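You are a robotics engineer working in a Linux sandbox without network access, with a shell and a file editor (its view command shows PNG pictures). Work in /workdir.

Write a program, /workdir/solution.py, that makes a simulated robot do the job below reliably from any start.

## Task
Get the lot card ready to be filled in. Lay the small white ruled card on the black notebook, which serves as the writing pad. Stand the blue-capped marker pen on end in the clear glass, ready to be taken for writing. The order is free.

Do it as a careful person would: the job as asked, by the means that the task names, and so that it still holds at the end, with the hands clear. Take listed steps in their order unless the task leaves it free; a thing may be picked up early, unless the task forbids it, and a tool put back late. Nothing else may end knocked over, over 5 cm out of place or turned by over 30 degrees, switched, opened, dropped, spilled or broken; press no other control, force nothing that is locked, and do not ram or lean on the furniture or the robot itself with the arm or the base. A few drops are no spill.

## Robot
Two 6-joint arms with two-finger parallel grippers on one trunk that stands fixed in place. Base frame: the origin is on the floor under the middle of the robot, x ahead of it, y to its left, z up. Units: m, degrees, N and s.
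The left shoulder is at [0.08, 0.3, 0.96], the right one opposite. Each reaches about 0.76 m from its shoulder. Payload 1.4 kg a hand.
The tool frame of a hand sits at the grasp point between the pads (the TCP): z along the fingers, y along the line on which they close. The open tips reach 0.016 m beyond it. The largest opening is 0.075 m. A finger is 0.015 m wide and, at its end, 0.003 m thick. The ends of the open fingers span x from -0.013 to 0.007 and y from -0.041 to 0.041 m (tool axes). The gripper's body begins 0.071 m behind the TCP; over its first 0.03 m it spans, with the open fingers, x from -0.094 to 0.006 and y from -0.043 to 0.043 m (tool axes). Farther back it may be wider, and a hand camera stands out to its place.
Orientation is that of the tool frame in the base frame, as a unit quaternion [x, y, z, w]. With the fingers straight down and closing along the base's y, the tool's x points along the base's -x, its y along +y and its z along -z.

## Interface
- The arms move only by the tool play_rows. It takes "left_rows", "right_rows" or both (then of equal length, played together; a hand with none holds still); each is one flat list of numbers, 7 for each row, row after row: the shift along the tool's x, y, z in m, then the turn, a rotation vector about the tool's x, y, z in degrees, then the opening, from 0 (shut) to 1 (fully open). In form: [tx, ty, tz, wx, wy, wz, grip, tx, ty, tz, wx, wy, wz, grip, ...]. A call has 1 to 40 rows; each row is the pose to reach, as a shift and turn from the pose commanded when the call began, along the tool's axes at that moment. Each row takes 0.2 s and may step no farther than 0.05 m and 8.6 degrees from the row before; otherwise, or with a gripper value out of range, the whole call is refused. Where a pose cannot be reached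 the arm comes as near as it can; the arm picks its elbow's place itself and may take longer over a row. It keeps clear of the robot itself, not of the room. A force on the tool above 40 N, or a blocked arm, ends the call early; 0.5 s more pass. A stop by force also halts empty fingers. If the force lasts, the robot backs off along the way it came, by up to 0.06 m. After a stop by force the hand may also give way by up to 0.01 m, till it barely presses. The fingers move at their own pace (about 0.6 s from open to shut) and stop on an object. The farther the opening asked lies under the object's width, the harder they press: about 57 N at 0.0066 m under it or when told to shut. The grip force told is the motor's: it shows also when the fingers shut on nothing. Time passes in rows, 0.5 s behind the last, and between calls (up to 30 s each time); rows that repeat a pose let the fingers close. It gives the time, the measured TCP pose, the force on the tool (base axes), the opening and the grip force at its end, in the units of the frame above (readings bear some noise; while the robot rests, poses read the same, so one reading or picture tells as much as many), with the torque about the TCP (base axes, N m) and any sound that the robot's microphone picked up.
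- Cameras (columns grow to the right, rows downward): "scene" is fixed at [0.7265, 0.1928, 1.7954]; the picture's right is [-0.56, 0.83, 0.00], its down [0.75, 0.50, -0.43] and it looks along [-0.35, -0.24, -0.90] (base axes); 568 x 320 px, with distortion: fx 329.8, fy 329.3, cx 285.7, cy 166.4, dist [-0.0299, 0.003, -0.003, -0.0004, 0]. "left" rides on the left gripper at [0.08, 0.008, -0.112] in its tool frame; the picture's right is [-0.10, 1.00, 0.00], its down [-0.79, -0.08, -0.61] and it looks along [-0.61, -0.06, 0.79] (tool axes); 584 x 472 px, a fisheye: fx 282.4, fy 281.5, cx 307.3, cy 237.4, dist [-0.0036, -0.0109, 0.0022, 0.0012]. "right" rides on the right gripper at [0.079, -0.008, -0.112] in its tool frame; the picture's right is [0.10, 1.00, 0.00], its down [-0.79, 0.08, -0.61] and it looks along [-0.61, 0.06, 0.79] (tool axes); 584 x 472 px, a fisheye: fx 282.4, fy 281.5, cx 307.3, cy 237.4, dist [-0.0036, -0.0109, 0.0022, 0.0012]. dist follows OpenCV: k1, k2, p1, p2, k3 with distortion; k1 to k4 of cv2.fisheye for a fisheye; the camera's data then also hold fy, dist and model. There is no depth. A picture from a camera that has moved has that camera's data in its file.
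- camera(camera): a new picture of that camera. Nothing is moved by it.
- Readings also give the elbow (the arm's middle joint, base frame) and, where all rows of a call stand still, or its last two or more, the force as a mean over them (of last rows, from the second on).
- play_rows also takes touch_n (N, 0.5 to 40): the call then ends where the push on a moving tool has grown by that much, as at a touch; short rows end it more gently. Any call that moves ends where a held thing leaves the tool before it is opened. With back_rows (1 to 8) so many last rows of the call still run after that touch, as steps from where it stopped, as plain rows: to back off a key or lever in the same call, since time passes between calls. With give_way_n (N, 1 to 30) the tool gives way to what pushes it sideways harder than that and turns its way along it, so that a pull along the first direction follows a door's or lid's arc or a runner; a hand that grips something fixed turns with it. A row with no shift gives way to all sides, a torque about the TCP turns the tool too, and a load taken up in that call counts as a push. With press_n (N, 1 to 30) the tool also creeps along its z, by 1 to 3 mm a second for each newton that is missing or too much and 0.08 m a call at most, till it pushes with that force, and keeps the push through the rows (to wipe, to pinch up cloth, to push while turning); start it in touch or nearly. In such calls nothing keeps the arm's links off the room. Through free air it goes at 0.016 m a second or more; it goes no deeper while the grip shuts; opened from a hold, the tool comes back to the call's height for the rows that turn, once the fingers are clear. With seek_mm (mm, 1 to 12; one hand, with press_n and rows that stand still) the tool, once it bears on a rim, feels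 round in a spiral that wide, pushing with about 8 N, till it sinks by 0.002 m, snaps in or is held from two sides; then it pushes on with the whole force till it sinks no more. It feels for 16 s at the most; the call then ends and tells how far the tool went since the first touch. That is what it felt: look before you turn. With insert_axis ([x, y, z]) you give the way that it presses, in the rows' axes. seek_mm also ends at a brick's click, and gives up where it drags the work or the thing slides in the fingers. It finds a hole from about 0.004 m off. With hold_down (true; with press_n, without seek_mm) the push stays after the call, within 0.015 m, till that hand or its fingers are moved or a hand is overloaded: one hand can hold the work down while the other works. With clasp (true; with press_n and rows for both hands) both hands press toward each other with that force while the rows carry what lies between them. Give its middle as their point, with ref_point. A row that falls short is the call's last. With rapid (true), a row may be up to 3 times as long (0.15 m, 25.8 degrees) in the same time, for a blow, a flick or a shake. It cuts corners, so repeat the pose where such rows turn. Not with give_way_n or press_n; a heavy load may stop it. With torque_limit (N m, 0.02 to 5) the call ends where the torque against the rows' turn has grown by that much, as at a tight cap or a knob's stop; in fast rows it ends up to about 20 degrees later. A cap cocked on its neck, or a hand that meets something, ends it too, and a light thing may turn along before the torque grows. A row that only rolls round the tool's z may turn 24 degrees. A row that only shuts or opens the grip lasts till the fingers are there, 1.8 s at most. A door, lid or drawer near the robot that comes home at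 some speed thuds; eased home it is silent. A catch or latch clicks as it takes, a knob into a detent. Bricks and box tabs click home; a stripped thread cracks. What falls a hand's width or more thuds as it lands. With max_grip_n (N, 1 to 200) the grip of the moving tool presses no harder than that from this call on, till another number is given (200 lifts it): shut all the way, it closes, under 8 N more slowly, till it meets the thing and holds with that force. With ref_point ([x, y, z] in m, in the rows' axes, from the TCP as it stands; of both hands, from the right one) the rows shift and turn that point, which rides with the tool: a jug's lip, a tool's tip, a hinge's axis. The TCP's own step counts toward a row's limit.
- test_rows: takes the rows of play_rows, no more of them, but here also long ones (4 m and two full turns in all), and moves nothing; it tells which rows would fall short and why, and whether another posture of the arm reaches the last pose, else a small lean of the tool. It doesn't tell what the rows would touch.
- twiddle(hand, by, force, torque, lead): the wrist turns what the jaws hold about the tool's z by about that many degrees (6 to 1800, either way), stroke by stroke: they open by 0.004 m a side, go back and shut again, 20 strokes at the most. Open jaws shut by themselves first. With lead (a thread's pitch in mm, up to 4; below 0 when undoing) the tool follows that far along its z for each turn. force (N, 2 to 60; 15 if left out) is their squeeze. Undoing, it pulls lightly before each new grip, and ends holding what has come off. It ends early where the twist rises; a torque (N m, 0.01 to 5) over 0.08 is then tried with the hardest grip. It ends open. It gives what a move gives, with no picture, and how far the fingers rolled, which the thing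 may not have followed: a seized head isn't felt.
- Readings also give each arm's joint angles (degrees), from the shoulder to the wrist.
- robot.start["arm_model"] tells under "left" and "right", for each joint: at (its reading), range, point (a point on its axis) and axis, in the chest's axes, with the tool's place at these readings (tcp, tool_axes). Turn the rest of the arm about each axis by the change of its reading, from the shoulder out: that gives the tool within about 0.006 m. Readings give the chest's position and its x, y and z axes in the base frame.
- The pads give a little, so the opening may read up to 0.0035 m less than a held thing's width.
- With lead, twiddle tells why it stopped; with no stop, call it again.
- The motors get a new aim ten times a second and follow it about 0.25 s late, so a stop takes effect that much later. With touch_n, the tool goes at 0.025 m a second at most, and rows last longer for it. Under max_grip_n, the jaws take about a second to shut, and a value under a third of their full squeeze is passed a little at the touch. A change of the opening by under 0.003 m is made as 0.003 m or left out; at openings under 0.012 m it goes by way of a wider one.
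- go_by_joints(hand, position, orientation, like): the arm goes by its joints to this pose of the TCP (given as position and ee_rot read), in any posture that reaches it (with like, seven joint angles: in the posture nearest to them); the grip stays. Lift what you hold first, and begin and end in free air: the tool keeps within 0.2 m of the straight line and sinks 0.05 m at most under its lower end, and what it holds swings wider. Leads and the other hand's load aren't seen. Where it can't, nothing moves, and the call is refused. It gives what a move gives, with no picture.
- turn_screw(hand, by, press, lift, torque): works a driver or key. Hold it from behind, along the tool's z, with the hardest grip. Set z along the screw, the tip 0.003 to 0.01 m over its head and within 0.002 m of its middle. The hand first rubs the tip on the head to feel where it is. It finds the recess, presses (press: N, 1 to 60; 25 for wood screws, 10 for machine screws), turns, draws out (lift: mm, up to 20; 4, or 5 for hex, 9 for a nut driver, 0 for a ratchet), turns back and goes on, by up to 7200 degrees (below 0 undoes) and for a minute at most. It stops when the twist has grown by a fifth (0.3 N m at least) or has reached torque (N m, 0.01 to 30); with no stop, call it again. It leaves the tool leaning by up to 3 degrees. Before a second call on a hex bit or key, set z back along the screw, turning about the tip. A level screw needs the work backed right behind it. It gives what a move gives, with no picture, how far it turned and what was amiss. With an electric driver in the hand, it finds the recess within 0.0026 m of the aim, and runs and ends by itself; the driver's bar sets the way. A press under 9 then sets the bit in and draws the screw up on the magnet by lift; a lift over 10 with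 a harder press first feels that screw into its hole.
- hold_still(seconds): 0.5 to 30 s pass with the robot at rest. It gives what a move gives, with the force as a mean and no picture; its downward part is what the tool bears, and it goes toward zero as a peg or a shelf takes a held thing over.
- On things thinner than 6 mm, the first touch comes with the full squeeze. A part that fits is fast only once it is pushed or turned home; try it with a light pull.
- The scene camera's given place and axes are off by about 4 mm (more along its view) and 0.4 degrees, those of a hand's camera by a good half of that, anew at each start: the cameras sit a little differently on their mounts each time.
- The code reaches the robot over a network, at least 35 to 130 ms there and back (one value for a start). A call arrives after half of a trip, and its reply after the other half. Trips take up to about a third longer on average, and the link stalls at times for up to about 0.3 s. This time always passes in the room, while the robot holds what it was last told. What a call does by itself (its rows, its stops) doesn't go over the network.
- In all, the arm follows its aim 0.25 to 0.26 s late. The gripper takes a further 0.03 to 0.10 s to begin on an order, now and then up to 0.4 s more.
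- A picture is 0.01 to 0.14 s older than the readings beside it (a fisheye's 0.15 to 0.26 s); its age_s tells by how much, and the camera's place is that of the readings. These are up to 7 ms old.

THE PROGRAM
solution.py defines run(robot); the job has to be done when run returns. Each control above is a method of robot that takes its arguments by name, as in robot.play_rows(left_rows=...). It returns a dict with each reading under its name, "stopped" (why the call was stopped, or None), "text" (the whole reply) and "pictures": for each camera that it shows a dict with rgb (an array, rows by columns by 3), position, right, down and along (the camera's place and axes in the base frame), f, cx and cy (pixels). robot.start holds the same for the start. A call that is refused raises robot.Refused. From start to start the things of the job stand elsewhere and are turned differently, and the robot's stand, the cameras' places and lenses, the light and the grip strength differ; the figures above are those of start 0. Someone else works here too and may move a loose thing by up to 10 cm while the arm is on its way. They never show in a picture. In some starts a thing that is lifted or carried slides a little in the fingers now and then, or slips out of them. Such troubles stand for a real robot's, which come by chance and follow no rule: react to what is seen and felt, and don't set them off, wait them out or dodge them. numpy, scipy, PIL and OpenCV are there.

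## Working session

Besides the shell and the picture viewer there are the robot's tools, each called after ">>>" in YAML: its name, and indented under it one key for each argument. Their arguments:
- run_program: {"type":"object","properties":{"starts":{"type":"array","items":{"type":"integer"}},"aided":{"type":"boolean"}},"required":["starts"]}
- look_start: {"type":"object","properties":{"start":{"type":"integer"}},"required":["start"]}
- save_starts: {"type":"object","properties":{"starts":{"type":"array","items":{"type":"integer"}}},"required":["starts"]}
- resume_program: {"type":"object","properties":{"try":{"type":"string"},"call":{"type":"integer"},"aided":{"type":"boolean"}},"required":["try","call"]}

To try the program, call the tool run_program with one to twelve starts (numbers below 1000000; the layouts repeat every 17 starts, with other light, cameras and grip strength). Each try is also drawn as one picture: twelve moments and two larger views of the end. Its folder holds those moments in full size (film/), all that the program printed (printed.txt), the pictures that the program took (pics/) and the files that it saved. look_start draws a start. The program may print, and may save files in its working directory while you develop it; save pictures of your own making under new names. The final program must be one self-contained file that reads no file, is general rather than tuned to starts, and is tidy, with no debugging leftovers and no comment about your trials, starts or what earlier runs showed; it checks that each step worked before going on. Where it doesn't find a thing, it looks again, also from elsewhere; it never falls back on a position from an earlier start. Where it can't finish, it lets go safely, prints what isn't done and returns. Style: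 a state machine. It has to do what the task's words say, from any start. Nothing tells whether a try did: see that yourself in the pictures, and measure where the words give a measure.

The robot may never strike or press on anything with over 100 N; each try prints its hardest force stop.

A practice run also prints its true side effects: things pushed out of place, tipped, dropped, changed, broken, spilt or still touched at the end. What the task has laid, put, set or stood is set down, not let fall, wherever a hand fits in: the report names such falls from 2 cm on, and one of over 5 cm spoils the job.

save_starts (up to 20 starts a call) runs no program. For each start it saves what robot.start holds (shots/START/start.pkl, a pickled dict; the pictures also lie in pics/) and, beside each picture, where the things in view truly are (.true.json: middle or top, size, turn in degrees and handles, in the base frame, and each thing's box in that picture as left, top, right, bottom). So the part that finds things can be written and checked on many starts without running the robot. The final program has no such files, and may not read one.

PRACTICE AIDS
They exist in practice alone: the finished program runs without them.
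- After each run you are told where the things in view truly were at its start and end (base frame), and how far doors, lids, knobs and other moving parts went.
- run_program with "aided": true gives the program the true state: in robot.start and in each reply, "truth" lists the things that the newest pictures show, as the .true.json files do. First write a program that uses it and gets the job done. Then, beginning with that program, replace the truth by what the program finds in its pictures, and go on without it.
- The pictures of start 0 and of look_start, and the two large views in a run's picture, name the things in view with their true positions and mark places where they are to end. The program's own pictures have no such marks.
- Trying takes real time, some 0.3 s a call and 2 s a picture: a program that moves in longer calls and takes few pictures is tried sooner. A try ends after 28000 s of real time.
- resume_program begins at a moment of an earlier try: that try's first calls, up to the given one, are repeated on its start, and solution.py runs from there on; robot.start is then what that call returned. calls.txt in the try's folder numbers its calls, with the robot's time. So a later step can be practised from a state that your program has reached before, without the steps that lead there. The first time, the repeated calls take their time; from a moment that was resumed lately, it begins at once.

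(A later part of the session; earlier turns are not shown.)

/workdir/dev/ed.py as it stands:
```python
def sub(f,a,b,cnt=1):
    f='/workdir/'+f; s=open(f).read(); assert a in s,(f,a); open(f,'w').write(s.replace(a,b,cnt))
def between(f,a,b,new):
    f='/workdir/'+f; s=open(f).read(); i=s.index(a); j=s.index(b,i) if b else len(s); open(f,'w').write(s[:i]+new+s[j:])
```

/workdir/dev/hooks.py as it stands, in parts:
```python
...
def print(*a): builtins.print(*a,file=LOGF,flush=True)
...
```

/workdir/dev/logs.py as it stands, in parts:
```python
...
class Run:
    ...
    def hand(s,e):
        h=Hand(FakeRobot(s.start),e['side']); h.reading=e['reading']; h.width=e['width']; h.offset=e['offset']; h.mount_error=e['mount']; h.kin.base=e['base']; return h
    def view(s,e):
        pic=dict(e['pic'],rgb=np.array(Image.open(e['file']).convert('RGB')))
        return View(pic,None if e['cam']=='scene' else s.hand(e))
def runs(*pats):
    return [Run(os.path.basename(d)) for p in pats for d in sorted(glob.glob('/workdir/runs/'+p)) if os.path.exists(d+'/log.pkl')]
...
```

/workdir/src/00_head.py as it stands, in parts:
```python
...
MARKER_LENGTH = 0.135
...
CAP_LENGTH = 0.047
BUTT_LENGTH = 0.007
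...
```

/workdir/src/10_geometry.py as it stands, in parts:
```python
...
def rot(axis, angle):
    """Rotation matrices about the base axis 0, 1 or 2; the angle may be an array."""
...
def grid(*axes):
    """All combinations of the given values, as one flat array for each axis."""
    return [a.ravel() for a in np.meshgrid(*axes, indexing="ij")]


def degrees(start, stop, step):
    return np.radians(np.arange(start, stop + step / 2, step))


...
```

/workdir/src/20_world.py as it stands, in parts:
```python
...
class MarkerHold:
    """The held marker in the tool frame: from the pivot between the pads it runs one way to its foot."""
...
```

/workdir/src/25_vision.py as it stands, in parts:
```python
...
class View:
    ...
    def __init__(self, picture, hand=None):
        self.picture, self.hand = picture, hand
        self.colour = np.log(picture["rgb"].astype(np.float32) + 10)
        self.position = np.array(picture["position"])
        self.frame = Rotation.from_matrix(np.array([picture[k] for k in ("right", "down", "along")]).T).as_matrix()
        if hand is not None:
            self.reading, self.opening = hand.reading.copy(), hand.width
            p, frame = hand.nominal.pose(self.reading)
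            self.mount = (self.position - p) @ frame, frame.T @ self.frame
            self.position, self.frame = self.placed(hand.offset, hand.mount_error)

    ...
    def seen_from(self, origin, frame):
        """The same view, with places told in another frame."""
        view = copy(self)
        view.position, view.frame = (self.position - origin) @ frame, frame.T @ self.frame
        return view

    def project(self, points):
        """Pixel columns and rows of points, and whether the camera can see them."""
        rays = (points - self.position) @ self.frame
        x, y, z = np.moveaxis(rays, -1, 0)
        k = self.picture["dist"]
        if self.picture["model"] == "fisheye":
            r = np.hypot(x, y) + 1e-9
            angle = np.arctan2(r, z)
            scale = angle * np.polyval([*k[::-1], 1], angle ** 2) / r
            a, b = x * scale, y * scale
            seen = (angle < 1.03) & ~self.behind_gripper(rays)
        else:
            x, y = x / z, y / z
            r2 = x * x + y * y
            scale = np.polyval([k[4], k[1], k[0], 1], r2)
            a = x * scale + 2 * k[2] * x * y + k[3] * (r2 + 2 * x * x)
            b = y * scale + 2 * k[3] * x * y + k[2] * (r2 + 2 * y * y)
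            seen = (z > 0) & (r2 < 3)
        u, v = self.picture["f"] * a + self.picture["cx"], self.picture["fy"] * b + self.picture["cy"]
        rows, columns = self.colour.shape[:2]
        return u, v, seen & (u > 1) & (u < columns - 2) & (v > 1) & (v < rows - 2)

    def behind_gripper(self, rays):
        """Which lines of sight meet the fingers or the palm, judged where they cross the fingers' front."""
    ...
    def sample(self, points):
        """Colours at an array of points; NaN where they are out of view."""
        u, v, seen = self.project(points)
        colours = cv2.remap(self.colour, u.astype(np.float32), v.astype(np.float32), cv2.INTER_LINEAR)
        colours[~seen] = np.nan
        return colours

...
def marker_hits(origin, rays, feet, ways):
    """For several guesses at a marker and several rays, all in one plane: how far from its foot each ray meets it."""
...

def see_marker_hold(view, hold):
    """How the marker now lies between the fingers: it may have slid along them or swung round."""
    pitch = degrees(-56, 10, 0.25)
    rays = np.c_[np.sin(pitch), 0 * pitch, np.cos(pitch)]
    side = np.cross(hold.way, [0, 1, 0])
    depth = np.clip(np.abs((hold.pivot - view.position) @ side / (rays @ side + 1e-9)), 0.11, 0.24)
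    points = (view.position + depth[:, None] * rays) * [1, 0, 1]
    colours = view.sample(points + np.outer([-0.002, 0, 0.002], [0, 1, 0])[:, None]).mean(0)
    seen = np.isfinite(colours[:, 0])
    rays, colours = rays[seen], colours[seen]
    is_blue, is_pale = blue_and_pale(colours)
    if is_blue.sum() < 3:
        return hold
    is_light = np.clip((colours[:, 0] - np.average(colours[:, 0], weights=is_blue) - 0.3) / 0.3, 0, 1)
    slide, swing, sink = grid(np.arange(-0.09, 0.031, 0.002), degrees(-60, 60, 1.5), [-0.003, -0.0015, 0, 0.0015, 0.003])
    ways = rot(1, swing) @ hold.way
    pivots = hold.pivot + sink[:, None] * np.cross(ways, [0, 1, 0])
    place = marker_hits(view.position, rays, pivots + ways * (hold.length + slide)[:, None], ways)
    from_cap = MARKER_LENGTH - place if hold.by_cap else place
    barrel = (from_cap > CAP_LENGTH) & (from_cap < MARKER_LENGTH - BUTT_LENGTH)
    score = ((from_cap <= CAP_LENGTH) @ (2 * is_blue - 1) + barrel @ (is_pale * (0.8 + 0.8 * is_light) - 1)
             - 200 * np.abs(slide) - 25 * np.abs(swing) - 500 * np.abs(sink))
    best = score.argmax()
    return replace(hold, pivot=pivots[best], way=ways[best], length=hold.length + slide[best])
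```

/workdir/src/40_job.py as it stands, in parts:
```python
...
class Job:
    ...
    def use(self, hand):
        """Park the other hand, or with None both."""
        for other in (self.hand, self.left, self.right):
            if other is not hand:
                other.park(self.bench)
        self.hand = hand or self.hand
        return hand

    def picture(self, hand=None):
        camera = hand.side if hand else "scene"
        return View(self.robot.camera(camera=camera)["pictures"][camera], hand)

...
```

```bash
cd /workdir && cat dev/hooks.py dev/logs.py dev/t_hold.py dev/t_press.py dev/ed.py dev/mod.py dev/t_plan.py; ls runs | tail -30; df -h /workdir | tail -1
```

```text
# ---- development hooks
import pickle,re
np.set_printoptions(precision=1,suppress=True,linewidth=220)
import builtins
LOGF=open('log.txt','w')
def print(*a): builtins.print(*a,file=LOGF,flush=True)
class Proxy:
    def __init__(s,robot): s.r=robot; s.start=robot.start; s.Refused=robot.Refused; s.T={}; s.log=[]; s.job=None; s.t=0; s.n=0; s.note(robot.start); s.rel=None; s.shift=np.zeros(3)
    def note(s,r):
        new={o['name']:o for o in r.get('truth',[])}
        for n in ('lot card','notebook','marker pen','tumbler'):
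            if n in new and n in s.T and s.job and not getattr(s,"quiet",0):
                d=np.array(new[n]['centre'])-s.T[n]['centre']; g=s.job.grasp
                held=g is not None and (n=='marker pen' if isinstance(g.hold,MarkerHold) else n=='lot card')
                p,R=s.job.hand.pose
                if held:
                    rel=(np.array(new[n]['centre'])+s.shift-p)@R
                    if s.rel is None or np.linalg.norm(rel-s.rel)>.004: print('    [held %s t=%.1f]'%(n,s.t),rel*1000,'tilt',new[n]['tilt']); s.rel=rel
                elif np.linalg.norm(d)>.0045 and not (n=='lot card' and s.state=='SLIDE_CARD' and np.linalg.norm(d)<.06 and abs(d[2])<.002): print('    [moved %s t=%.1f]'%(n,s.t),d*1000,'to',np.array(new[n]['centre'])*1000,new[n]['yaw'],new[n]['tilt'],'tcp dist %.0f'%(1000*np.linalg.norm(p-s.T[n]['centre'])))
        s.T.update(new)
    def play_rows(s,**k):
        r=s.r.play_rows(**k); s.n+=1; s.t=r['time']
        for h in (s.job.left,s.job.right):
            if h.side+'_rows' in k: h.take_readings(r)
        s.note(r)
        for l in r['text'].split('\n'):
            if not l.startswith(('time:','left_','right_','chest ','left joints allow','right joints allow')): print('   >>',r['time'],l)
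        return r
    def camera(s,camera):
        r=s.r.camera(camera=camera); s.n+=1; s.note(r); j=s.job; h=j.hand
        s.log.append(dict(n=s.n,cam=camera,pic={k:v for k,v in r['pictures'][camera].items() if k!='rgb'},T=dict(s.T),side=h.side,reading=h.reading.copy(),width=h.width,offset=h.offset,mount=h.mount_error,base=h.kin.base,bench=pickle.dumps({k:(vars(v) if isinstance(v,Thing) else v) for k,v in vars(j.bench).items()}),state=s.state,hold=None if j.grasp is None else dict(vars(j.grasp.hold))))
        return r
def hook(cls,name,after):
    f=getattr(cls,name)
    def g(self,*a,**k):
        r=f(self,*a,**k); after(self,r,*a); return r
    setattr(cls,name,g)
NAMES={'card':'lot card','book':'notebook','marker':'marker pen','glass':'tumbler'}
def errs(j):
    T=j.robot.T; return ' '.join('%s%s'%(k[0],((getattr(j.bench,k).middle-T[n]['centre'])[:2]*1000).round().astype(int)) if getattr(j.bench,k) and n in T else (k[0]+('+' if getattr(j.bench,k) else '-')) for k,n in NAMES.items())
def wrapstate(st):
    f=getattr(Job,st.name.lower())
    def g(self):
        self.robot.state=st.name; print('%s t=%.0f call %d'%(st.name,self.robot.t,self.robot.n),errs(self)); return f(self)
    setattr(Job,st.name.lower(),g)
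for st in State:
    if st is not State.FINISH: wrapstate(st)
hook(Job,'see_marker',lambda j,r,v: print('    hold mid',(j.grasp.hold.foot-j.grasp.hold.way*MARKER_LENGTH/2)*1000,'ang %.0f'%np.degrees(np.arctan2(j.grasp.hold.way[0],j.grasp.hold.way[2])),'cap' if j.grasp.hold.by_cap else 'butt','moved %.1f'%(r*1000)))
hook(Job,'see_held_card',lambda j,r,v: print('    hold mid',PLATE@j.grasp.hold.middle*1000,'moved %.1f'%(r*1000)))
hook(Job,'glass_stays',lambda j,r,vs: print('    glass stays',r,[('%.2f/%.2f'%(RIM.search(v,j.bench.glass.middle,.009)[1],RIM.search(v,j.bench.glass.middle,.13)[1])) for v in vs]))
hook(Job,'see_pressed_card',lambda j,r: print('    pressed: y %.0f depth %.0f tip %.0f'%(r[0].middle[1]*1000,1000*j.bench.depth(r[0].middle),1000*j.bench.depth(r[1])),'inside %.0f'%(-1000*r[0].outside(r[1],CARD)),errs(j).split('b')[0],j.hand.side,'tilt %.0f'%np.degrees(np.arccos(-j.hand.pose[1][2,2])),'roll %.0f'%np.degrees(j.hand.q[5])))
def _cal(j,r):
    P=j.robot
    if 'lot card' in P.T: P.shift=j.bench.card.middle-P.T['lot card']['centre']; print('    shift',P.shift*1000)
hook(Job,'calibrate',_cal)
_sl=standing_likeness
def standing_likeness(views,glass):
    r=_sl(views,glass); print('    standing %d %.2f'%(len(views),r)); return r
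def run(robot):
    P=Proxy(robot); j=Job(P); P.job=j
    try: j.run()
    finally:
        pickle.dump(({k:v for k,v in robot.start.items() if k!='pictures'},P.log),open('log.pkl','wb'))
    print('END',{n:(P.T[n]['centre'],P.T[n]['yaw'],P.T[n]['tilt']) for n in NAMES.values() if n in P.T})
    from collections import Counter as C
    L=open('log.txt').read().split('\n'); bad=C(l[:70] for l in L if re.match(r'[A-Z_]+: |Not done|   >>',l))
    builtins.print('; '.join('%dx %s'%(n,l) for l,n in bad.most_common(7)))
from mod import *
import pickle,json,os
from PIL import Image,ImageDraw
def mkbench(e):
    d=pickle.loads(e['bench']); return Bench(**{k:(Thing(**v) if isinstance(v,dict) else v) for k,v in d.items()})
class Run:
    def __init__(s,name):
        s.name=name; s.dir='/workdir/runs/'+name; s.start,s.log=pickle.load(open(s.dir+'/log.pkl','rb'))
        fs=sorted(glob.glob(s.dir+'/pics/*.png'),key=lambda f:int(os.path.basename(f).split('_')[0])); fs=[f for f in fs if not os.path.basename(f).startswith('000')]
        assert len(fs)==len(s.log),(len(fs),len(s.log))
        s.shift=np.zeros(3)
        for e,f in zip(s.log,fs): e['file']=f; e['run']=s
        cal=[k for k,e in enumerate(s.log) if e['state']=='CALIBRATE']
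        e=s.log[cal[-1]+1] if cal and cal[-1]+1<len(s.log) else None
        if e and 'lot card' in s.log[cal[-1]]['T'] and mkbench(e).card: s.shift=mkbench(e).card.middle-s.log[cal[-1]]['T']['lot card']['centre']
    def hand(s,e):
        h=Hand(FakeRobot(s.start),e['side']); h.reading=e['reading']; h.width=e['width']; h.offset=e['offset']; h.mount_error=e['mount']; h.kin.base=e['base']; return h
    def view(s,e):
        pic=dict(e['pic'],rgb=np.array(Image.open(e['file']).convert('RGB')))
        return View(pic,None if e['cam']=='scene' else s.hand(e))
def runs(*pats):
    return [Run(os.path.basename(d)) for p in pats for d in sorted(glob.glob('/workdir/runs/'+p)) if os.path.exists(d+'/log.pkl')]
def draw(view,items,label='',crop=None):
    im=Image.fromarray(view.picture['rgb']); d=ImageDraw.Draw(im)
    for pts,col in items:
        u,v,seen=view.project(np.array(pts))
        for a,b,c in zip(u,v,seen):
            if np.isfinite(a): d.ellipse([a-1.5,b-1.5,a+1.5,b+1.5],fill=col if c else None,outline=col)
    if crop: im=im.crop(crop)
    ImageDraw.Draw(im).text((3,3),label,fill=(255,255,0)); return im
def sheet(ims,cols,w=400,out='/workdir/v/a.png'):
    ims=[i.resize((w,int(w*i.height/i.width))) for i in ims]; h=max(i.height for i in ims)
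    S=Image.new('RGB',(cols*w,h*((len(ims)+cols-1)//cols)))
    for k,i in enumerate(ims): S.paste(i,(k%cols*w,k//cols*h))
    S.save(out)
from logs import *
ims=[]; np.set_printoptions(precision=0)
for r in runs(*sys.argv[1:]):
    H0=None; last=-9
    for k,e in enumerate(r.log):
        if e['hold'] and 'way' in e['hold'] and e['cam']!='scene':
            if e['state']=='TAKE_MARKER': H0=MarkerHold(**e['hold']); print(r.name,'plan',(H0.foot-H0.way*MARKER_LENGTH/2)*1000,'%.0f'%np.degrees(np.arctan2(*H0.way[[0,2]])),H0.by_cap); n=0
            n+=1
            if n>7: continue
            v=r.view(e); h=r.hand(e); p,R=h.pose; t0=time.time()
            H=see_marker_hold(v.seen_from(p,R),H0)
            pts=p+(H.foot-np.outer(np.linspace(0,MARKER_LENGTH,10),H.way))@R.T
            print('  ',e['n'],(H.foot-H.way*MARKER_LENGTH/2)*1000,'ang %.0f'%np.degrees(np.arctan2(*H.way[[0,2]])),'len %.0f'%(H.length*1000),'true',(e['T']['marker pen']['centre']+r.shift-p)@R*1000,'foot moved %.0f'%(1000*np.linalg.norm(H.foot-H0.foot)),'%.2fs'%(time.time()-t0))
            ims.append(draw(v,[(pts,(0,255,0))],r.name[4:]+' %d'%e['n'],(200,60,420,340)))
sheet(ims[:24],8,200)
from logs import *
ims=[]; np.set_printoptions(precision=0)
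for r in runs(*sys.argv[1:]):
    n=0
    for k,e in enumerate(r.log):
        if e['state'] in('SLIDE_CARD','CENTRE_CARD') and e['cam']!='scene':
            v=r.view(e); h=r.hand(e); p,R=h.pose; b=mkbench(e); tip=p+R[:,2]*TIP; T=e['T']['lot card']
            g=CARD_OUTLINE.search(v,b.raised(tip,CARD_THICKNESS),.07); c,share=CARD_OUTLINE.fit(v,g)
            tr=Thing(np.array(T['centre'])+r.shift,np.radians(T['yaw']))
            bad=share<.6 or c.outside(tip,CARD)>-.003
            vis=v.project(tr.middle+CARD_OUTLINE.points@rot(2,tr.heading).T)[2].mean()
            print(r.name,e['n'],'share %.2f vis %.2f'%(share,vis),'inside %.0f true %.0f'%(-1000*c.outside(tip,CARD),-1000*tr.outside(tip,CARD)),(c.middle-tr.middle)*1000,'tilt',T['tilt'],'BAD'*int(bad))
            if bad and n<4:
                n+=1; ims.append(draw(v,[(c.middle+CARD_OUTLINE.points@rot(2,c.heading).T,(0,255,0)),([tip],(255,0,0))],r.name[4:]+' %d %.2f'%(e['n'],share),(60,40,540,400)))
sheet(ims[:16],4,400)
def sub(f,a,b,cnt=1):
    f='/workdir/'+f; s=open(f).read(); assert a in s,(f,a); open(f,'w').write(s.replace(a,b,cnt))
def between(f,a,b,new):
    f='/workdir/'+f; s=open(f).read(); i=s.index(a); j=s.index(b,i) if b else len(s); open(f,'w').write(s[:i]+new+s[j:])
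import sys,glob,types,time
sys.path.insert(0,'/workdir/dev')
from data import *
import numpy as np
src=''.join(open(f).read() for f in sorted(glob.glob('/workdir/src/*.py')))
M=types.ModuleType('M'); sys.modules['M']=M; exec(compile(src,'M','exec'),M.__dict__)
globals().update({k:v for k,v in M.__dict__.items() if not k.startswith('__')})
np.set_printoptions(precision=2,suppress=True,linewidth=200)
class FakeRobot:
    def __init__(s,start): s.start=start
def terr(th,o,per=180,add=0):
    return np.r_[(th.middle-o['centre'])[:2]*1000,(np.degrees(th.heading)-o['yaw']-add+per/2)%per-per/2]
from mod import *
def tb(t,s):
    th=lambda n,z,da=0: Thing(np.r_[t[n]['centre'][:2],.782+z],np.radians(t[n]['yaw']+da))
    return Bench(.782,(.494 if s%17 in (8,12,14) else .444,0),th('lot card',.0015),th('notebook',.013,90),th('marker pen',.009),th('tumbler',.092))
def pose_s(h,p,R): return str(np.degrees(h.kin.joints(p,R)).round().astype(int))
if __name__=='__main__':
  for s in range(17):
    d,t=load(s); t={**t['left'],**t['right'],**t['scene']}; b=tb(t,s); rob=FakeRobot(d)
    h=Hand(rob,'right'); t0=time.time(); g=plan_marker_grasp(h,b)
    if not g.possible: print(s,'none',end=' ')
    else:
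        p=plan_standing(h,replace(b,marker=None),g.hold)
        print(s,'%.1f %.1f'%(g.cost,p.cost),'cap' if g.hold.by_cap else 'butt','ang %.0f'%np.degrees(np.arctan2(*g.hold.way[[0,2]])),'bank %.0f'%np.degrees(np.arcsin(g.frame[2,1])),pose_s(h,p.p,p.frame),'lean %.0f'%np.degrees(np.arccos(-(p.frame@g.hold.way)[2]*.99999)),'%.1fs'%(time.time()-t0),end=' | ')
    h=Hand(rob,'left'); b.marker=None; b.marker_stands=True; t0=time.time(); stop,last=plan_route(h,b); g=plan_card_grasp(h,b,Thing(stop,b.card.heading))
    path=plan_laying(h,b,g.hold,b.book)
    print('card',b.card.middle[:2],'->',stop[:2],last,'%.1f'%g.cost,'dip %.0f'%np.degrees(np.arcsin(-g.frame[2,2])),'hd %.0f'%np.degrees(heading_of(g.frame[:,2])),pose_s(h,g.p,g.frame),'slide',[('%.1f'%x.cost,x.hold) for x in [plan_stroke(H,b,stop-b.card.middle) for H in (h,Hand(rob,'right'))]],'lay',path and '%.0f'%np.degrees(heading_of(path[1][0][:,2])),'%.1fs'%(time.time()-t0))
007_start1
007_start2
008_start20
009_start0
009_start1
009_start10
009_start11
009_start12
009_start13
009_start16
009_start2
009_start4
009_start5
009_start6
009_start7
010_start0
011_start0
011_start3
011_start4
012_start0
013_start0
013_start3
014_start3
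015_start3
016_start3
017_start3
018_start0
018_start12
018_start3
018_start5
/dev/vda        252G  2.0G   80G   3% /
```

```bash
cd /workdir/dev && python t_hold.py '013*' '018*'
```

```text
013_start0 plan [48.  0. 10.] 90 False
   40 [50.  0. 10.] ang 90 len 117 true [49.  3. 12.] foot moved 2 0.30s
   42 [51.  0.  9.] ang 92 len 119 true [44.  6.  8.] foot moved 5 0.13s
   49 [48.  0. 10.] ang 90 len 115 true [45.  5. 10.] foot moved 0 0.00s
013_start3 plan [-46.  -0.  24.] -75 True
   35 [-41.  -0.  30.] ang -68 len 113 true [-42.  -1.  23.] foot moved 17 0.13s
   38 [-45.  -0.  28.] ang -74 len 115 true [-39.   5.  20.] foot moved 6 0.16s
   44 [-45.  -0.  27.] ang -75 len 115 true [-38.   6.  21.] foot moved 3 0.14s
018_start0 plan [-41.  -0.  33.] -60 True
   58 [-37.  -0.  35.] ang -58 len 113 true [-33.   1.  30.] foot moved 6 0.15s
   60 [-40.  -0.  35.] ang -60 len 115 true [-35.  -2.  27.] foot moved 3 0.15s
   64 [-37.  -0.  35.] ang -58 len 113 true [-37.  -3.  26.] foot moved 6 0.14s
   72 [-40.  -0.  35.] ang -60 len 115 true [-38.  -3.  26.] foot moved 3 0.13s
   76 [-36.  -0.  33.] ang -60 len 111 true [-38.   3.  27.] foot moved 5 0.12s
   78 [-36.  -0.  37.] ang -56 len 113 true [-34.   3.  27.] foot moved 12 0.13s
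   86 [-36.  -0.  37.] ang -56 len 113 true [-35.   3.  27.] foot moved 12 0.12s
018_start12 plan [-36.  -0.  38.] -50 True
   91 [-32.  -0.  40.] ang -49 len 113 true [-27.   4.  34.] foot moved 6 0.12s
018_start3 plan [-43.  -0.  32.] -65 True
   49 [-44.  -0.  39.] ang -59 len 119 true [-45.  -0.  34.] foot moved 13 0.10s
   52 [-24.  -0.  51.] ang -35 len 113 true [-47.   1.  40.] foot moved 62 0.17s
   55 [-22.  -0.  49.] ang -35 len 111 true [-47.  -1.  36.] foot moved 62 0.10s
   61 [-46.  -0.  40.] ang -59 len 121 true [-52.   0.  34.] foot moved 14 0.10s
   64 [-24.  -0.  51.] ang -35 len 113 true [-47.   0.  39.] foot moved 62 0.10s
   70 [-46.  -0.  40.] ang -59 len 121 true [-53.  -0.  34.] foot moved 14 0.11s
   72 [-24.  -0.  51.] ang -35 len 113 true [-47.  -1.  39.] foot moved 62 0.10s
018_start3 plan [-43.  -0.  32.] -65 True
   97 [-36.  -0.  37.] ang -58 len 111 true [-36.  -1.  29.] foot moved 17 0.10s
   100 [-34.  -0.  40.] ang -54 len 111 true [-39.  -1.  33.] foot moved 24 0.09s
   107 [-42.  -0.  35.] ang -64 len 115 true [-37.   4.  29.] foot moved 5 0.13s
   112 [-41.  -0.  36.] ang -64 len 115 true [-35.   5.  28.] foot moved 6 0.11s
```

View /workdir/v/a.png

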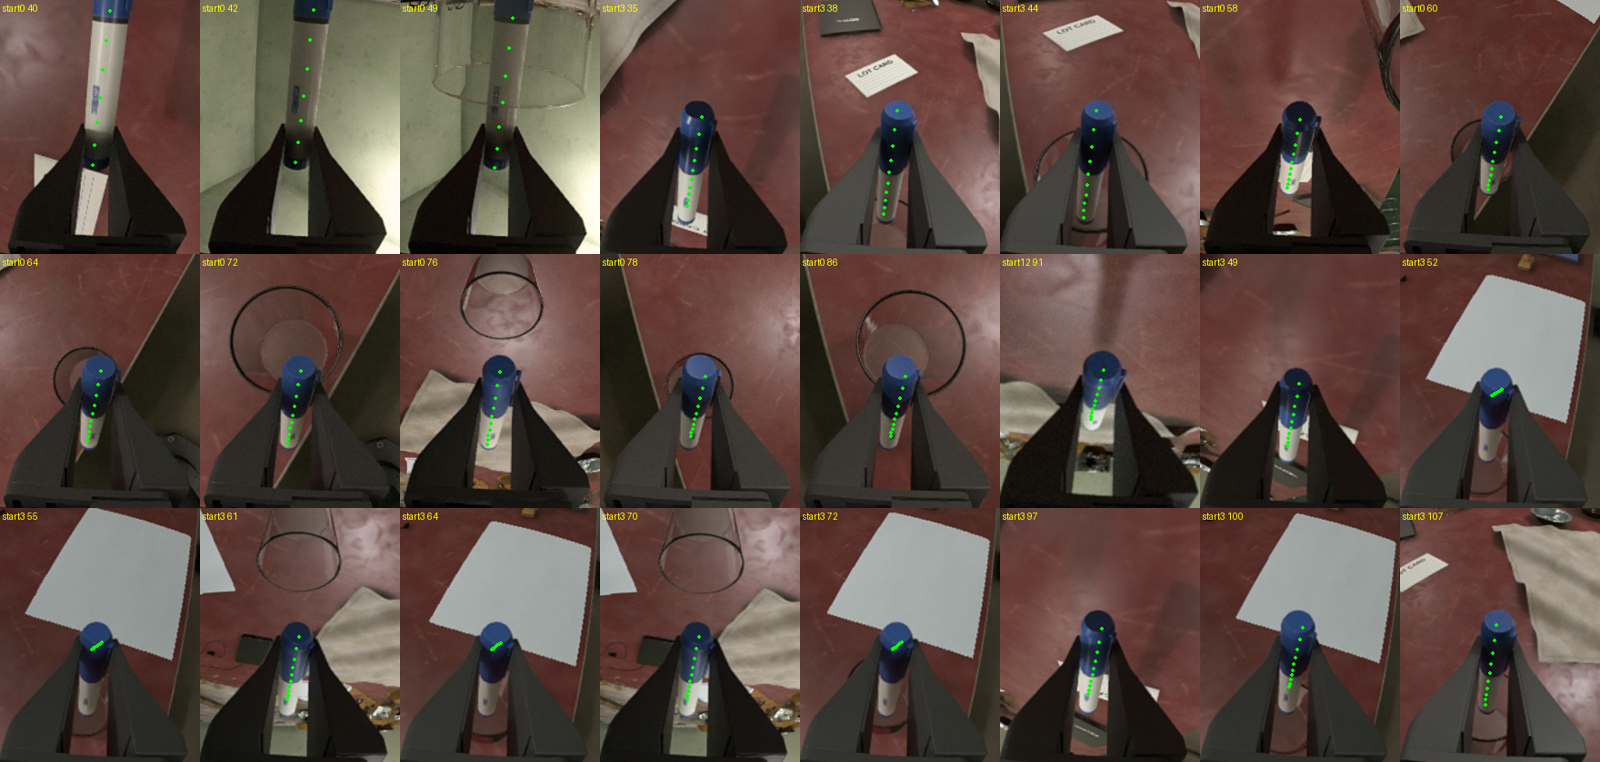

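```bash
cd /workdir/dev && cat > t_prof.py <<'E'
from logs import *
import matplotlib; matplotlib.use('Agg')
rows=[]
for r in runs(*sys.argv[1:]):
    for k,e in enumerate(r.log):
        if e['hold'] and 'way' in e['hold'] and e['cam']!='scene':
            if e['state']=='TAKE_MARKER': H0=MarkerHold(**e['hold']); n=0
            n+=1
            if n>4: continue
            v=r.view(e); h=r.hand(e); p,R=h.pose; v=v.seen_from(p,R); v.behind_gripper=lambda rays: np.zeros(rays.shape[:-1],bool)
            pitch = degrees(-58, 10, 0.25); rays = np.c_[np.sin(pitch), 0 * pitch, np.cos(pitch)]
            side = np.cross(H0.way, [0, 1, 0])
            depth = np.clip(np.abs((H0.pivot - v.position) @ side / (rays @ side + 1e-9)), 0.11, 0.24)
            points = (v.position + depth[:, None] * rays) * [1, 0, 1]
            c = np.exp(v.sample(points + np.outer(np.linspace(-.012,.012,13), [0, 1, 0])[:, None]))-10
            rows.append(np.nan_to_num(c)); rows.append(np.zeros((1,)+c.shape[1:])+255)
            m=c[5:8].mean(0)
            if n<=2: print(r.name,e['n'],' '.join('%d:%d,%d,%d'%(np.degrees(pitch[i]).round(),*np.nan_to_num(m[i])) for i in range(8,len(pitch)-100,10)))
im=np.vstack(rows); Image.fromarray((255*(im.clip(0,255)/255)**.6).astype(np.uint8)).resize((im.shape[1]*4,im.shape[0]*3),0).save('/workdir/v/a.png')
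E
sed -i '/matplotlib/d' t_prof.py; python t_prof.py '013*' '018*'
```

```text
013_start0 40 -56:19,16,12 -54:192,184,170 -51:193,186,172 -48:194,187,173 -46:189,183,169 -44:195,187,174 -41:197,189,172 -38:19,22,31 -36:32,30,25 -34:44,43,35 -31:115,112,99 -29:172,166,152 -26:155,153,150 -24:149,148,146 -21:165,162,156 -18:186,179,165 -16:186,181,166
013_start0 42 -56:20,15,11 -54:160,160,133 -51:150,152,123 -48:144,145,117 -46:129,129,105 -44:100,103,80 -41:104,107,83 -38:9,12,14 -36:28,27,19 -34:31,28,20 -31:46,42,32 -29:73,69,56 -26:75,71,59 -24:76,72,60 -21:79,74,61 -18:80,76,62 -16:82,77,64
013_start3 35 -56:109,67,60 -54:105,69,61 -51:183,182,173 -48:176,174,163 -46:168,167,157 -44:168,165,154 -41:134,133,126 -38:31,41,61 -36:25,31,44 -34:19,27,40 -31:27,42,70 -29:32,45,66 -26:21,26,42 -24:104,68,63 -21:104,66,60 -18:107,67,62 -16:105,64,59
013_start3 38 -56:95,71,63 -54:97,73,65 -51:78,74,64 -48:71,66,58 -46:65,62,54 -44:69,64,55 -41:47,43,38 -38:13,16,25 -36:11,13,22 -34:12,17,28 -31:14,22,36 -29:31,46,73 -26:59,86,140 -24:113,69,63 -21:110,67,61 -18:226,223,210 -16:219,212,200
018_start0 58 -56:19,13,9 -54:53,49,43 -51:122,84,71 -48:125,85,74 -46:124,86,79 -44:216,208,191 -41:213,204,187 -38:171,167,161 -36:51,52,58 -34:51,52,57 -31:25,30,40 -29:19,21,34 -26:19,21,34 -24:124,84,77 -21:118,79,72 -18:114,76,69 -16:117,77,71
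018_start0 60 -56:46,45,41 -54:25,23,12 -51:26,23,14 -48:27,25,14 -46:76,59,49 -44:111,104,89 -41:100,94,79 -38:72,67,59 -36:15,16,21 -34:18,24,40 -31:28,42,67 -29:42,65,106 -26:41,64,105 -24:85,44,39 -21:90,49,43 -18:90,50,43 -16:95,53,46
018_start12 91 -56:21,18,12 -54:141,146,120 -51:137,141,115 -48:6,6,3 -46:42,38,34 -44:169,162,142 -41:163,170,168 -38:204,211,199 -36:92,105,122 -34:72,87,111 -31:88,104,136 -29:24,41,66 -26:23,39,66 -24:33,42,65 -21:98,72,65 -18:94,68,60 -16:92,67,59
018_start3 49 -56:105,71,60 -54:79,67,56 -51:69,67,57 -48:62,70,87 -46:180,179,170 -44:181,179,166 -41:160,159,154 -38:45,64,103 -36:30,39,55 -34:24,33,48 -31:21,27,45 -29:20,26,45 -26:124,85,78 -24:115,79,74 -21:113,78,73 -18:108,74,68 -16:105,70,65
018_start3 52 -56:82,41,37 -54:82,59,52 -51:81,57,49 -48:63,48,54 -46:104,95,85 -44:97,90,78 -41:86,79,72 -38:21,16,27 -36:17,14,23 -34:25,38,66 -31:47,73,119 -29:43,69,117 -26:167,173,171 -24:168,174,172 -21:167,174,171 -18:167,173,171 -16:166,173,170
018_start3 97 -56:111,75,64 -54:76,76,64 -51:71,69,59 -48:73,52,46 -46:196,193,179 -44:180,178,169 -41:184,181,169 -38:46,65,104 -36:30,39,56 -34:24,33,49 -31:29,44,73 -29:23,29,46 -26:22,28,46 -24:122,85,79 -21:116,80,75 -18:112,77,71 -16:109,73,68
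018_start3 100 -56:80,56,49 -54:77,53,46 -51:76,53,46 -48:71,50,44 -46:108,100,88 -44:89,82,74 -41:88,80,70 -38:21,16,28 -36:15,13,23 -34:23,30,54 -31:27,43,73 -29:42,67,111 -26:41,65,111 -24:157,163,161 -21:156,163,160 -18:157,163,161 -16:157,163,161
```

View /workdir/v/a.png

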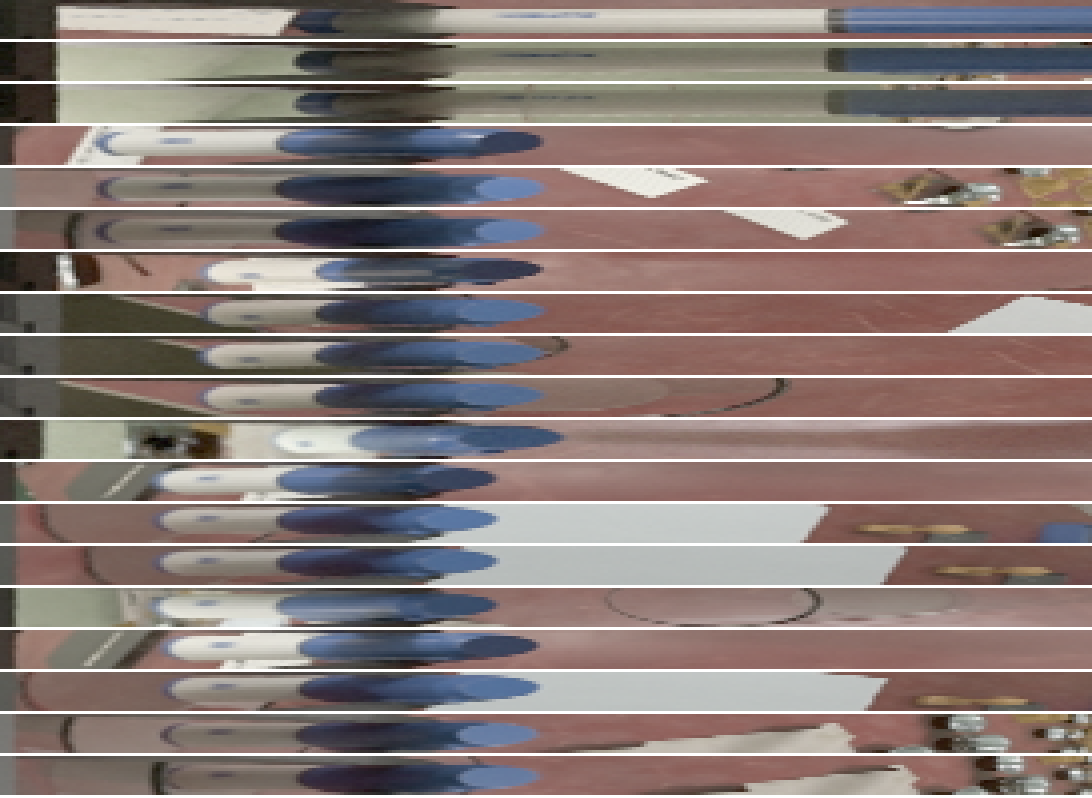

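```bash
cd /workdir && PYTHONPATH=dev python - <<'E'
from ed import *
sub('src/25_vision.py','''        self.picture, self.hand = picture, hand
''','''        self.picture, self.hand = picture, hand
        self.masks_gripper = hand is not None
''')
sub('src/25_vision.py','''            seen = (angle < 1.03) & ~self.behind_gripper(rays)
''','''            seen = angle < 1.03
''')
sub('src/25_vision.py','''        u, v = self.picture["f"] * a''','''        if self.masks_gripper:
            seen &= ~self.behind_gripper(rays)
        u, v = self.picture["f"] * a''')
between('src/25_vision.py','def see_marker_hold',None,'''def see_marker_hold(view, hold):
    """How the marker now lies between the fingers, from a view in the tool frame: it may have slid or swung round.

    Its cap and barrel are looked for along the line that runs through the gap between the fingers."""
    view.masks_gripper = False
    pitch = degrees(-54, 25, 0.25)
    rays = np.c_[np.sin(pitch), 0 * pitch, np.cos(pitch)]
    side = np.cross(hold.way, [0, 1, 0])
    depth = np.clip(np.abs((hold.pivot - view.position) @ side / (rays @ side + 1e-9)), 0.11, 0.24)
    points = (view.position + depth[:, None] * rays) * [1, 0, 1]
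    colours = view.sample(points + np.outer(np.linspace(-0.004, 0.004, 5), [0, 1, 0])[:, None]).mean(0)
    seen = np.isfinite(colours[:, 0])
    rays, (red, green, blue) = rays[seen], colours[seen].T
    is_blue = np.clip((blue - red - 0.05) / 0.2, 0, 1)
    if is_blue.sum() < 6:
        return None
    is_light = np.clip((red - np.average(red, weights=is_blue) - 0.2) / 0.4, 0, 1)
    is_pale = (1 - is_blue * (1 - is_light)) * np.clip((0.26 - red + green) / 0.12, 0, 1)
    slide, swing, sink = grid(np.arange(-0.09, 0.031, 0.002), degrees(-60, 60, 1.5), np.linspace(-0.003, 0.003, 5))
    ways = rot(1, swing) @ hold.way
    pivots = hold.pivot + sink[:, None] * np.cross(ways, [0, 1, 0])
    place = marker_hits(view.position, rays, pivots + ways * (hold.length + slide)[:, None], ways)
    from_cap = MARKER_LENGTH - place if hold.by_cap else place
    barrel = (from_cap > CAP_LENGTH) & (from_cap < MARKER_LENGTH - BUTT_LENGTH)
    score = ((from_cap <= CAP_LENGTH) @ (2 * is_blue * (1 - 0.4 * is_light) - 0.8) + barrel @ (is_pale * (0.9 + 0.5 * is_light) - 1)
             - 150 * np.abs(slide) - 20 * np.abs(swing) - 600 * np.abs(sink))
    best = score.argmax()
    return replace(hold, pivot=pivots[best], way=ways[best], length=hold.length + slide[best])
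''')
E
cd dev; python t_hold.py '013*' '018*'
```

```text
013_start0 plan [48.  0. 10.] 90 False
   40 [51.  0.  5.] ang 99 len 119 true [49.  3. 12.] foot moved 16 0.32s
   42 [51.  0.  7.] ang 94 len 119 true [44.  6.  8.] foot moved 9 0.14s
   49 [52.  0. 11.] ang 90 len 119 true [45.  5. 10.] foot moved 4 0.14s
013_start3 plan [-46.  -0.  24.] -75 True
   35 [-44.  -0.  24.] ang -76 len 113 true [-42.  -1.  23.] foot moved 2 0.15s
   38 [-44.  -0.  25.] ang -74 len 113 true [-39.   5.  20.] foot moved 4 0.16s
   44 [-44.  -0.  23.] ang -75 len 113 true [-38.   6.  21.] foot moved 2 0.14s
018_start0 plan [-41.  -0.  33.] -60 True
   58 [-35.  -0.  35.] ang -57 len 111 true [-33.   1.  30.] foot moved 10 0.13s
   60 [-38.  -0.  34.] ang -60 len 113 true [-35.  -2.  27.] foot moved 4 0.12s
   64 [-37.  -0.  35.] ang -58 len 113 true [-37.  -3.  26.] foot moved 6 0.12s
   72 [-37.  -0.  36.] ang -57 len 113 true [-38.  -3.  26.] foot moved 9 0.12s
   76 [-33.  -0.  30.] ang -60 len 107 true [-38.   3.  27.] foot moved 8 0.12s
   78 [-33.  -0.  34.] ang -57 len 109 true [-34.   3.  27.] foot moved 11 0.10s
   86 [-35.  -0.  35.] ang -57 len 111 true [-35.   3.  27.] foot moved 10 0.11s
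018_start12 plan [-36.  -0.  38.] -50 True
   91 [-33.  -0.  39.] ang -50 len 113 true [-27.   4.  34.] foot moved 4 0.11s
018_start3 plan [-43.  -0.  32.] -65 True
   49 [-45.  -0.  37.] ang -60 len 119 true [-45.  -0.  34.] foot moved 10 0.11s
   52 [-44.  -0.  35.] ang -62 len 117 true [-47.   1.  40.] foot moved 6 0.29s
   55 [-46.  -0.  35.] ang -64 len 119 true [-47.  -1.  36.] foot moved 5 0.12s
   61 [-50.  -0.  36.] ang -65 len 123 true [-52.   0.  34.] foot moved 8 0.14s
   64 [-43.  -0.  33.] ang -64 len 115 true [-47.   0.  39.] foot moved 3 0.14s
   70 [-50.  -0.  36.] ang -65 len 123 true [-53.  -0.  34.] foot moved 8 0.15s
   72 [-45.  -0.  36.] ang -62 len 119 true [-47.  -1.  39.] foot moved 7 0.15s
018_start3 plan [-43.  -0.  32.] -65 True
   97 [-41.  -0.  33.] ang -65 len 113 true [-36.  -1.  29.] foot moved 2 0.15s
   100 [-37.  -0.  31.] ang -64 len 109 true [-39.  -1.  33.] foot moved 7 0.12s
   107 [-43.  -0.  37.] ang -64 len 117 true [-37.   4.  29.] foot moved 6 0.14s
   112 [-38.  -0.  34.] ang -60 len 111 true [-35.   5.  28.] foot moved 10 0.14s
```

View /workdir/v/a.png

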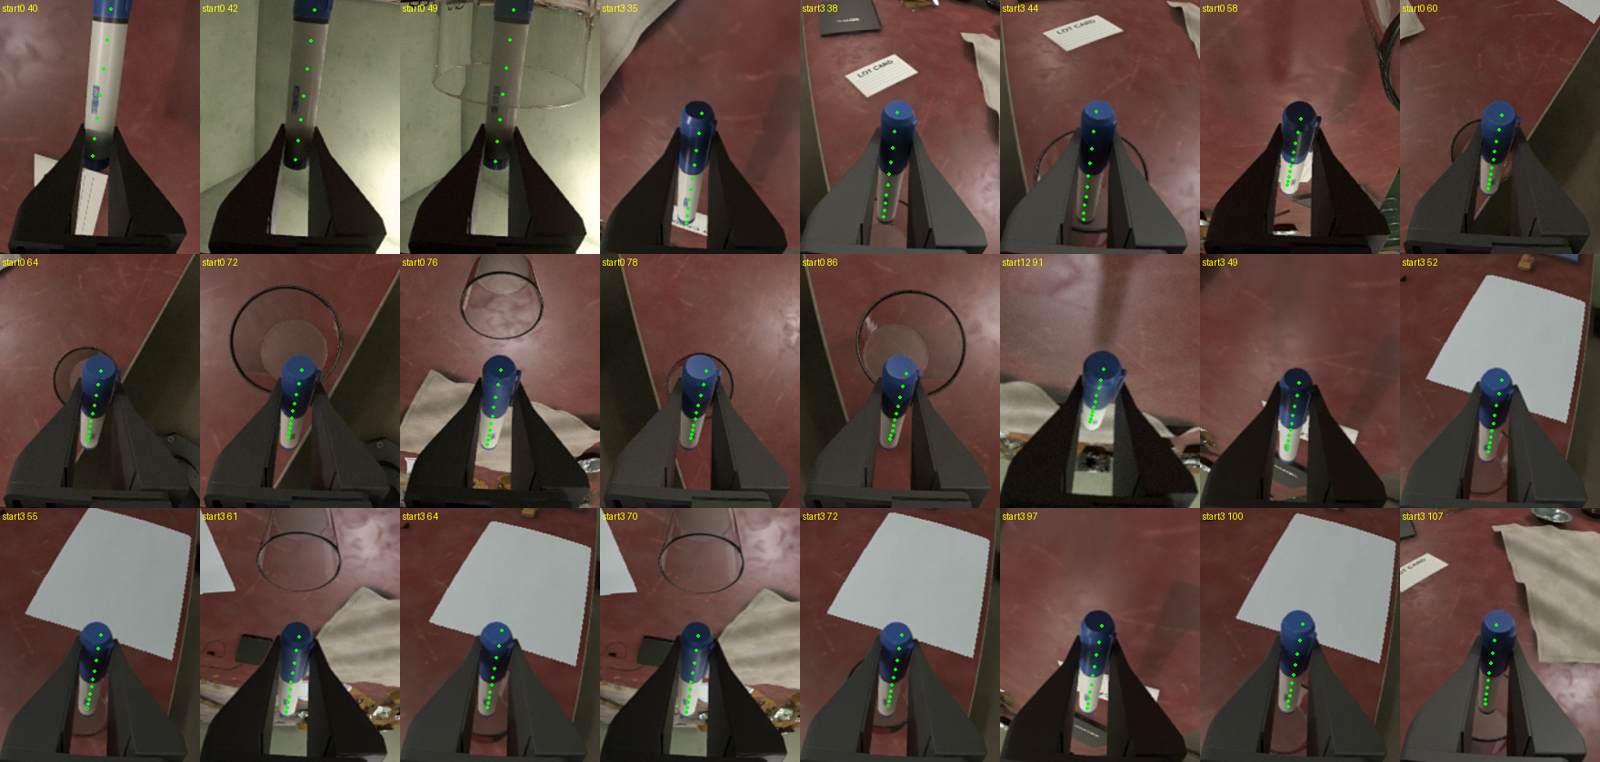

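```bash
cd /workdir/dev && python t_press.py '018*' '017*' '016*'
```

```text
018_start0 158 share 0.58 vis 0.58 inside 16 true 16 [-1. -2.  0.] tilt 0 BAD
018_start0 242 share 0.58 vis 0.58 inside 16 true 16 [-0. -1.  0.] tilt 0 BAD
018_start0 249 share 0.58 vis 0.58 inside 17 true 18 [-1. -1.  0.] tilt 0 BAD
018_start0 256 share 0.58 vis 0.58 inside 16 true 16 [-1. -2.  0.] tilt 0 BAD
018_start0 263 share 0.58 vis 0.58 inside 15 true 15 [1. 1. 0.] tilt 0 BAD
018_start0 270 share 0.58 vis 0.58 inside 17 true 16 [1. 1. 0.] tilt 0 BAD
018_start0 277 share 0.58 vis 0.54 inside 17 true 17 [0. 1. 0.] tilt 0 BAD
018_start0 284 share 0.54 vis 0.54 inside 16 true 15 [1. 1. 0.] tilt 0 BAD
018_start0 291 share 0.58 vis 0.54 inside 17 true 16 [1. 0. 0.] tilt 0 BAD
018_start0 298 share 0.58 vis 0.58 inside 35 true 35 [1. 0. 0.] tilt 0 BAD
018_start0 305 share 0.58 vis 0.58 inside 35 true 35 [1. 1. 0.] tilt 0 BAD
018_start0 312 share 0.62 vis 0.62 inside 36 true 36 [1. 1. 0.] tilt 0 
018_start0 314 share 0.67 vis 0.71 inside 26 true 26 [-1. -2.  0.] tilt 0 
018_start0 316 share 0.71 vis 0.71 inside 20 true 19 [-2. -3.  0.] tilt 0 
018_start0 318 share 0.71 vis 0.71 inside 16 true 16 [-1. -3.  0.] tilt 0 
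018_start0 320 share 0.71 vis 0.71 inside 14 true 13 [-2. -2.  0.] tilt 0 
018_start0 325 share 0.58 vis 0.58 inside 17 true 16 [-1. -2.  0.] tilt 0 BAD
018_start0 332 share 0.58 vis 0.58 inside 15 true 16 [-1. -1.  0.] tilt 0 BAD
018_start0 339 share 0.58 vis 0.58 inside 14 true 15 [-1. -2.  0.] tilt 0 BAD
018_start0 346 share 0.58 vis 0.58 inside 15 true 15 [-1. -1.  0.] tilt 0 BAD
018_start12 119 share 0.58 vis 0.58 inside 16 true 17 [ 0. -0.  0.] tilt 0 BAD
018_start12 126 share 0.33 vis 0.38 inside 10 true 17 [-8. -0.  0.] tilt 0 BAD
018_start12 133 share 0.33 vis 0.38 inside 10 true 16 [-8.  1.  0.] tilt 0 BAD
018_start12 140 share 0.33 vis 0.38 inside 8 true 15 [-7. -2.  0.] tilt 0 BAD
018_start12 147 share 0.33 vis 0.38 inside 9 true 15 [-7.  1.  0.] tilt 0 BAD
018_start12 154 share 0.33 vis 0.38 inside 9 true 14 [-7. -2.  0.] tilt 0 BAD
018_start12 161 share 0.33 vis 0.38 inside 9 true 16 [-8.  0.  0.] tilt 0 BAD
018_start12 168 share 0.33 vis 0.38 inside 9 true 16 [-6. -1.  0.] tilt 0 BAD
018_start12 175 share 0.38 vis 0.46 inside 8 true 16 [-8. -0.  0.] tilt 0 BAD
018_start12 182 share 0.38 vis 0.46 inside 7 true 15 [-8. -1.  0.] tilt 0 BAD
018_start12 189 share 0.38 vis 0.46 inside 8 true 15 [-9.  1.  0.] tilt 0 BAD
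018_start12 196 share 0.58 vis 0.58 inside 15 true 15 [0. 0. 0.] tilt 0 BAD
018_start12 203 share 0.58 vis 0.58 inside 16 true 15 [-0.  1.  0.] tilt 0 BAD
018_start12 210 share 0.62 vis 0.62 inside 16 true 16 [-0. -0.  0.] tilt 0 
018_start12 212 share 0.71 vis 0.71 inside 29 true 33 [-2. -3.  0.] tilt 0 
018_start12 214 share 0.75 vis 0.79 inside 20 true 19 [-3. -1.  0.] tilt 0 
018_start12 216 share 0.79 vis 0.83 inside 13 true 12 [-3. -1.  0.] tilt 0 
018_start12 221 share 0.58 vis 0.58 inside 36 true 35 [-1. -1.  0.] tilt 0 BAD
018_start12 228 share 0.62 vis 0.54 inside 36 true 37 [-2. -3.  0.] tilt 0 
018_start12 230 share 0.62 vis 0.62 inside 32 true 28 [-3. -2.  0.] tilt 0 
018_start12 232 share 0.62 vis 0.62 inside 27 true 24 [-3. -3.  0.] tilt 0 
018_start12 255 share 0.54 vis 0.71 inside 36 true 37 [-3. -0.  0.] tilt 0 BAD
018_start12 262 share 0.58 vis 0.71 inside 35 true 36 [-3. -1.  0.] tilt 0 BAD
018_start12 269 share 0.71 vis 0.71 inside 35 true 37 [-2. -1.  0.] tilt 0 
018_start12 271 share 0.71 vis 0.67 inside 36 true 32 [-2. -4.  0.] tilt 0 
018_start12 273 share 0.67 vis 0.67 inside 36 true 31 [-2. -5.  0.] tilt 0 
018_start12 275 share 0.62 vis 0.67 inside 34 true 28 [-2. -5.  0.] tilt 0 
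018_start3 125 share 0.42 vis 0.38 inside 18 true 14 [ 5. -2.  0.] tilt 0 BAD
018_start3 132 share 0.42 vis 0.38 inside 19 true 15 [ 5. -2.  0.] tilt 0 BAD
018_start3 139 share 0.46 vis 0.38 inside 20 true 15 [ 7. -3.  0.] tilt 0 BAD
018_start3 146 share 0.46 vis 0.38 inside 21 true 15 [ 7. -3.  0.] tilt 0 BAD
018_start3 153 share 0.33 vis 0.38 inside 17 true 12 [ 40. -19.   0.] tilt 0 BAD
018_start3 160 share 0.54 vis 0.50 inside 33 true 37 [ 7. -3.  0.] tilt 0 BAD
018_start3 167 share 0.54 vis 0.54 inside 31 true 37 [ 8. -4.  0.] tilt 0 BAD
018_start3 174 share 0.50 vis 0.50 inside 26 true 36 [ 8. -7.  0.] tilt 0 BAD
018_start3 181 share 0.62 vis 0.58 inside 26 true 34 [ 9. -6.  0.] tilt 0 
018_start3 183 share 0.62 vis 0.62 inside 25 true 30 [ 2. -5.  0.] tilt 0 
018_start3 185 share 0.62 vis 0.62 inside 22 true 24 [-0. -2.  0.] tilt 0 
018_start3 187 share 0.71 vis 0.67 inside 19 true 17 [-2.  1.  0.] tilt 0 
018_start3 189 share 0.75 vis 0.75 inside 16 true 13 [-3.  2.  0.] tilt 0 
018_start3 194 share 0.67 vis 0.67 inside 34 true 34 [1. 1. 0.] tilt 0 
018_start3 196 share 0.62 vis 0.67 inside 34 true 34 [-1. -1.  0.] tilt 0 
018_start3 198 share 0.67 vis 0.67 inside 33 true 32 [-2.  0.  0.] tilt 0 
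018_start5 132 share 0.54 vis 0.67 inside 38 true 38 [-3.  2.  0.] tilt 0 BAD
018_start5 139 share 0.71 vis 0.71 inside 38 true 38 [ 1. -0.  0.] tilt 0 
018_start5 141 share 0.75 vis 0.79 inside 30 true 26 [-1. -4.  0.] tilt 0 
018_start5 143 share 0.83 vis 0.83 inside 23 true 19 [-1. -5.  0.] tilt 0 
018_start5 145 share 0.88 vis 0.88 inside 17 true 13 [-0. -6.  0.] tilt 0 
018_start5 150 share 0.62 vis 0.75 inside 34 true 32 [-1. -2.  0.] tilt 0 
018_start5 152 share 0.71 vis 0.71 inside 30 true 28 [-2. -2.  0.] tilt 0 
018_start5 154 share 0.71 vis 0.67 inside 29 true 25 [-3. -2.  0.] tilt 0 
```

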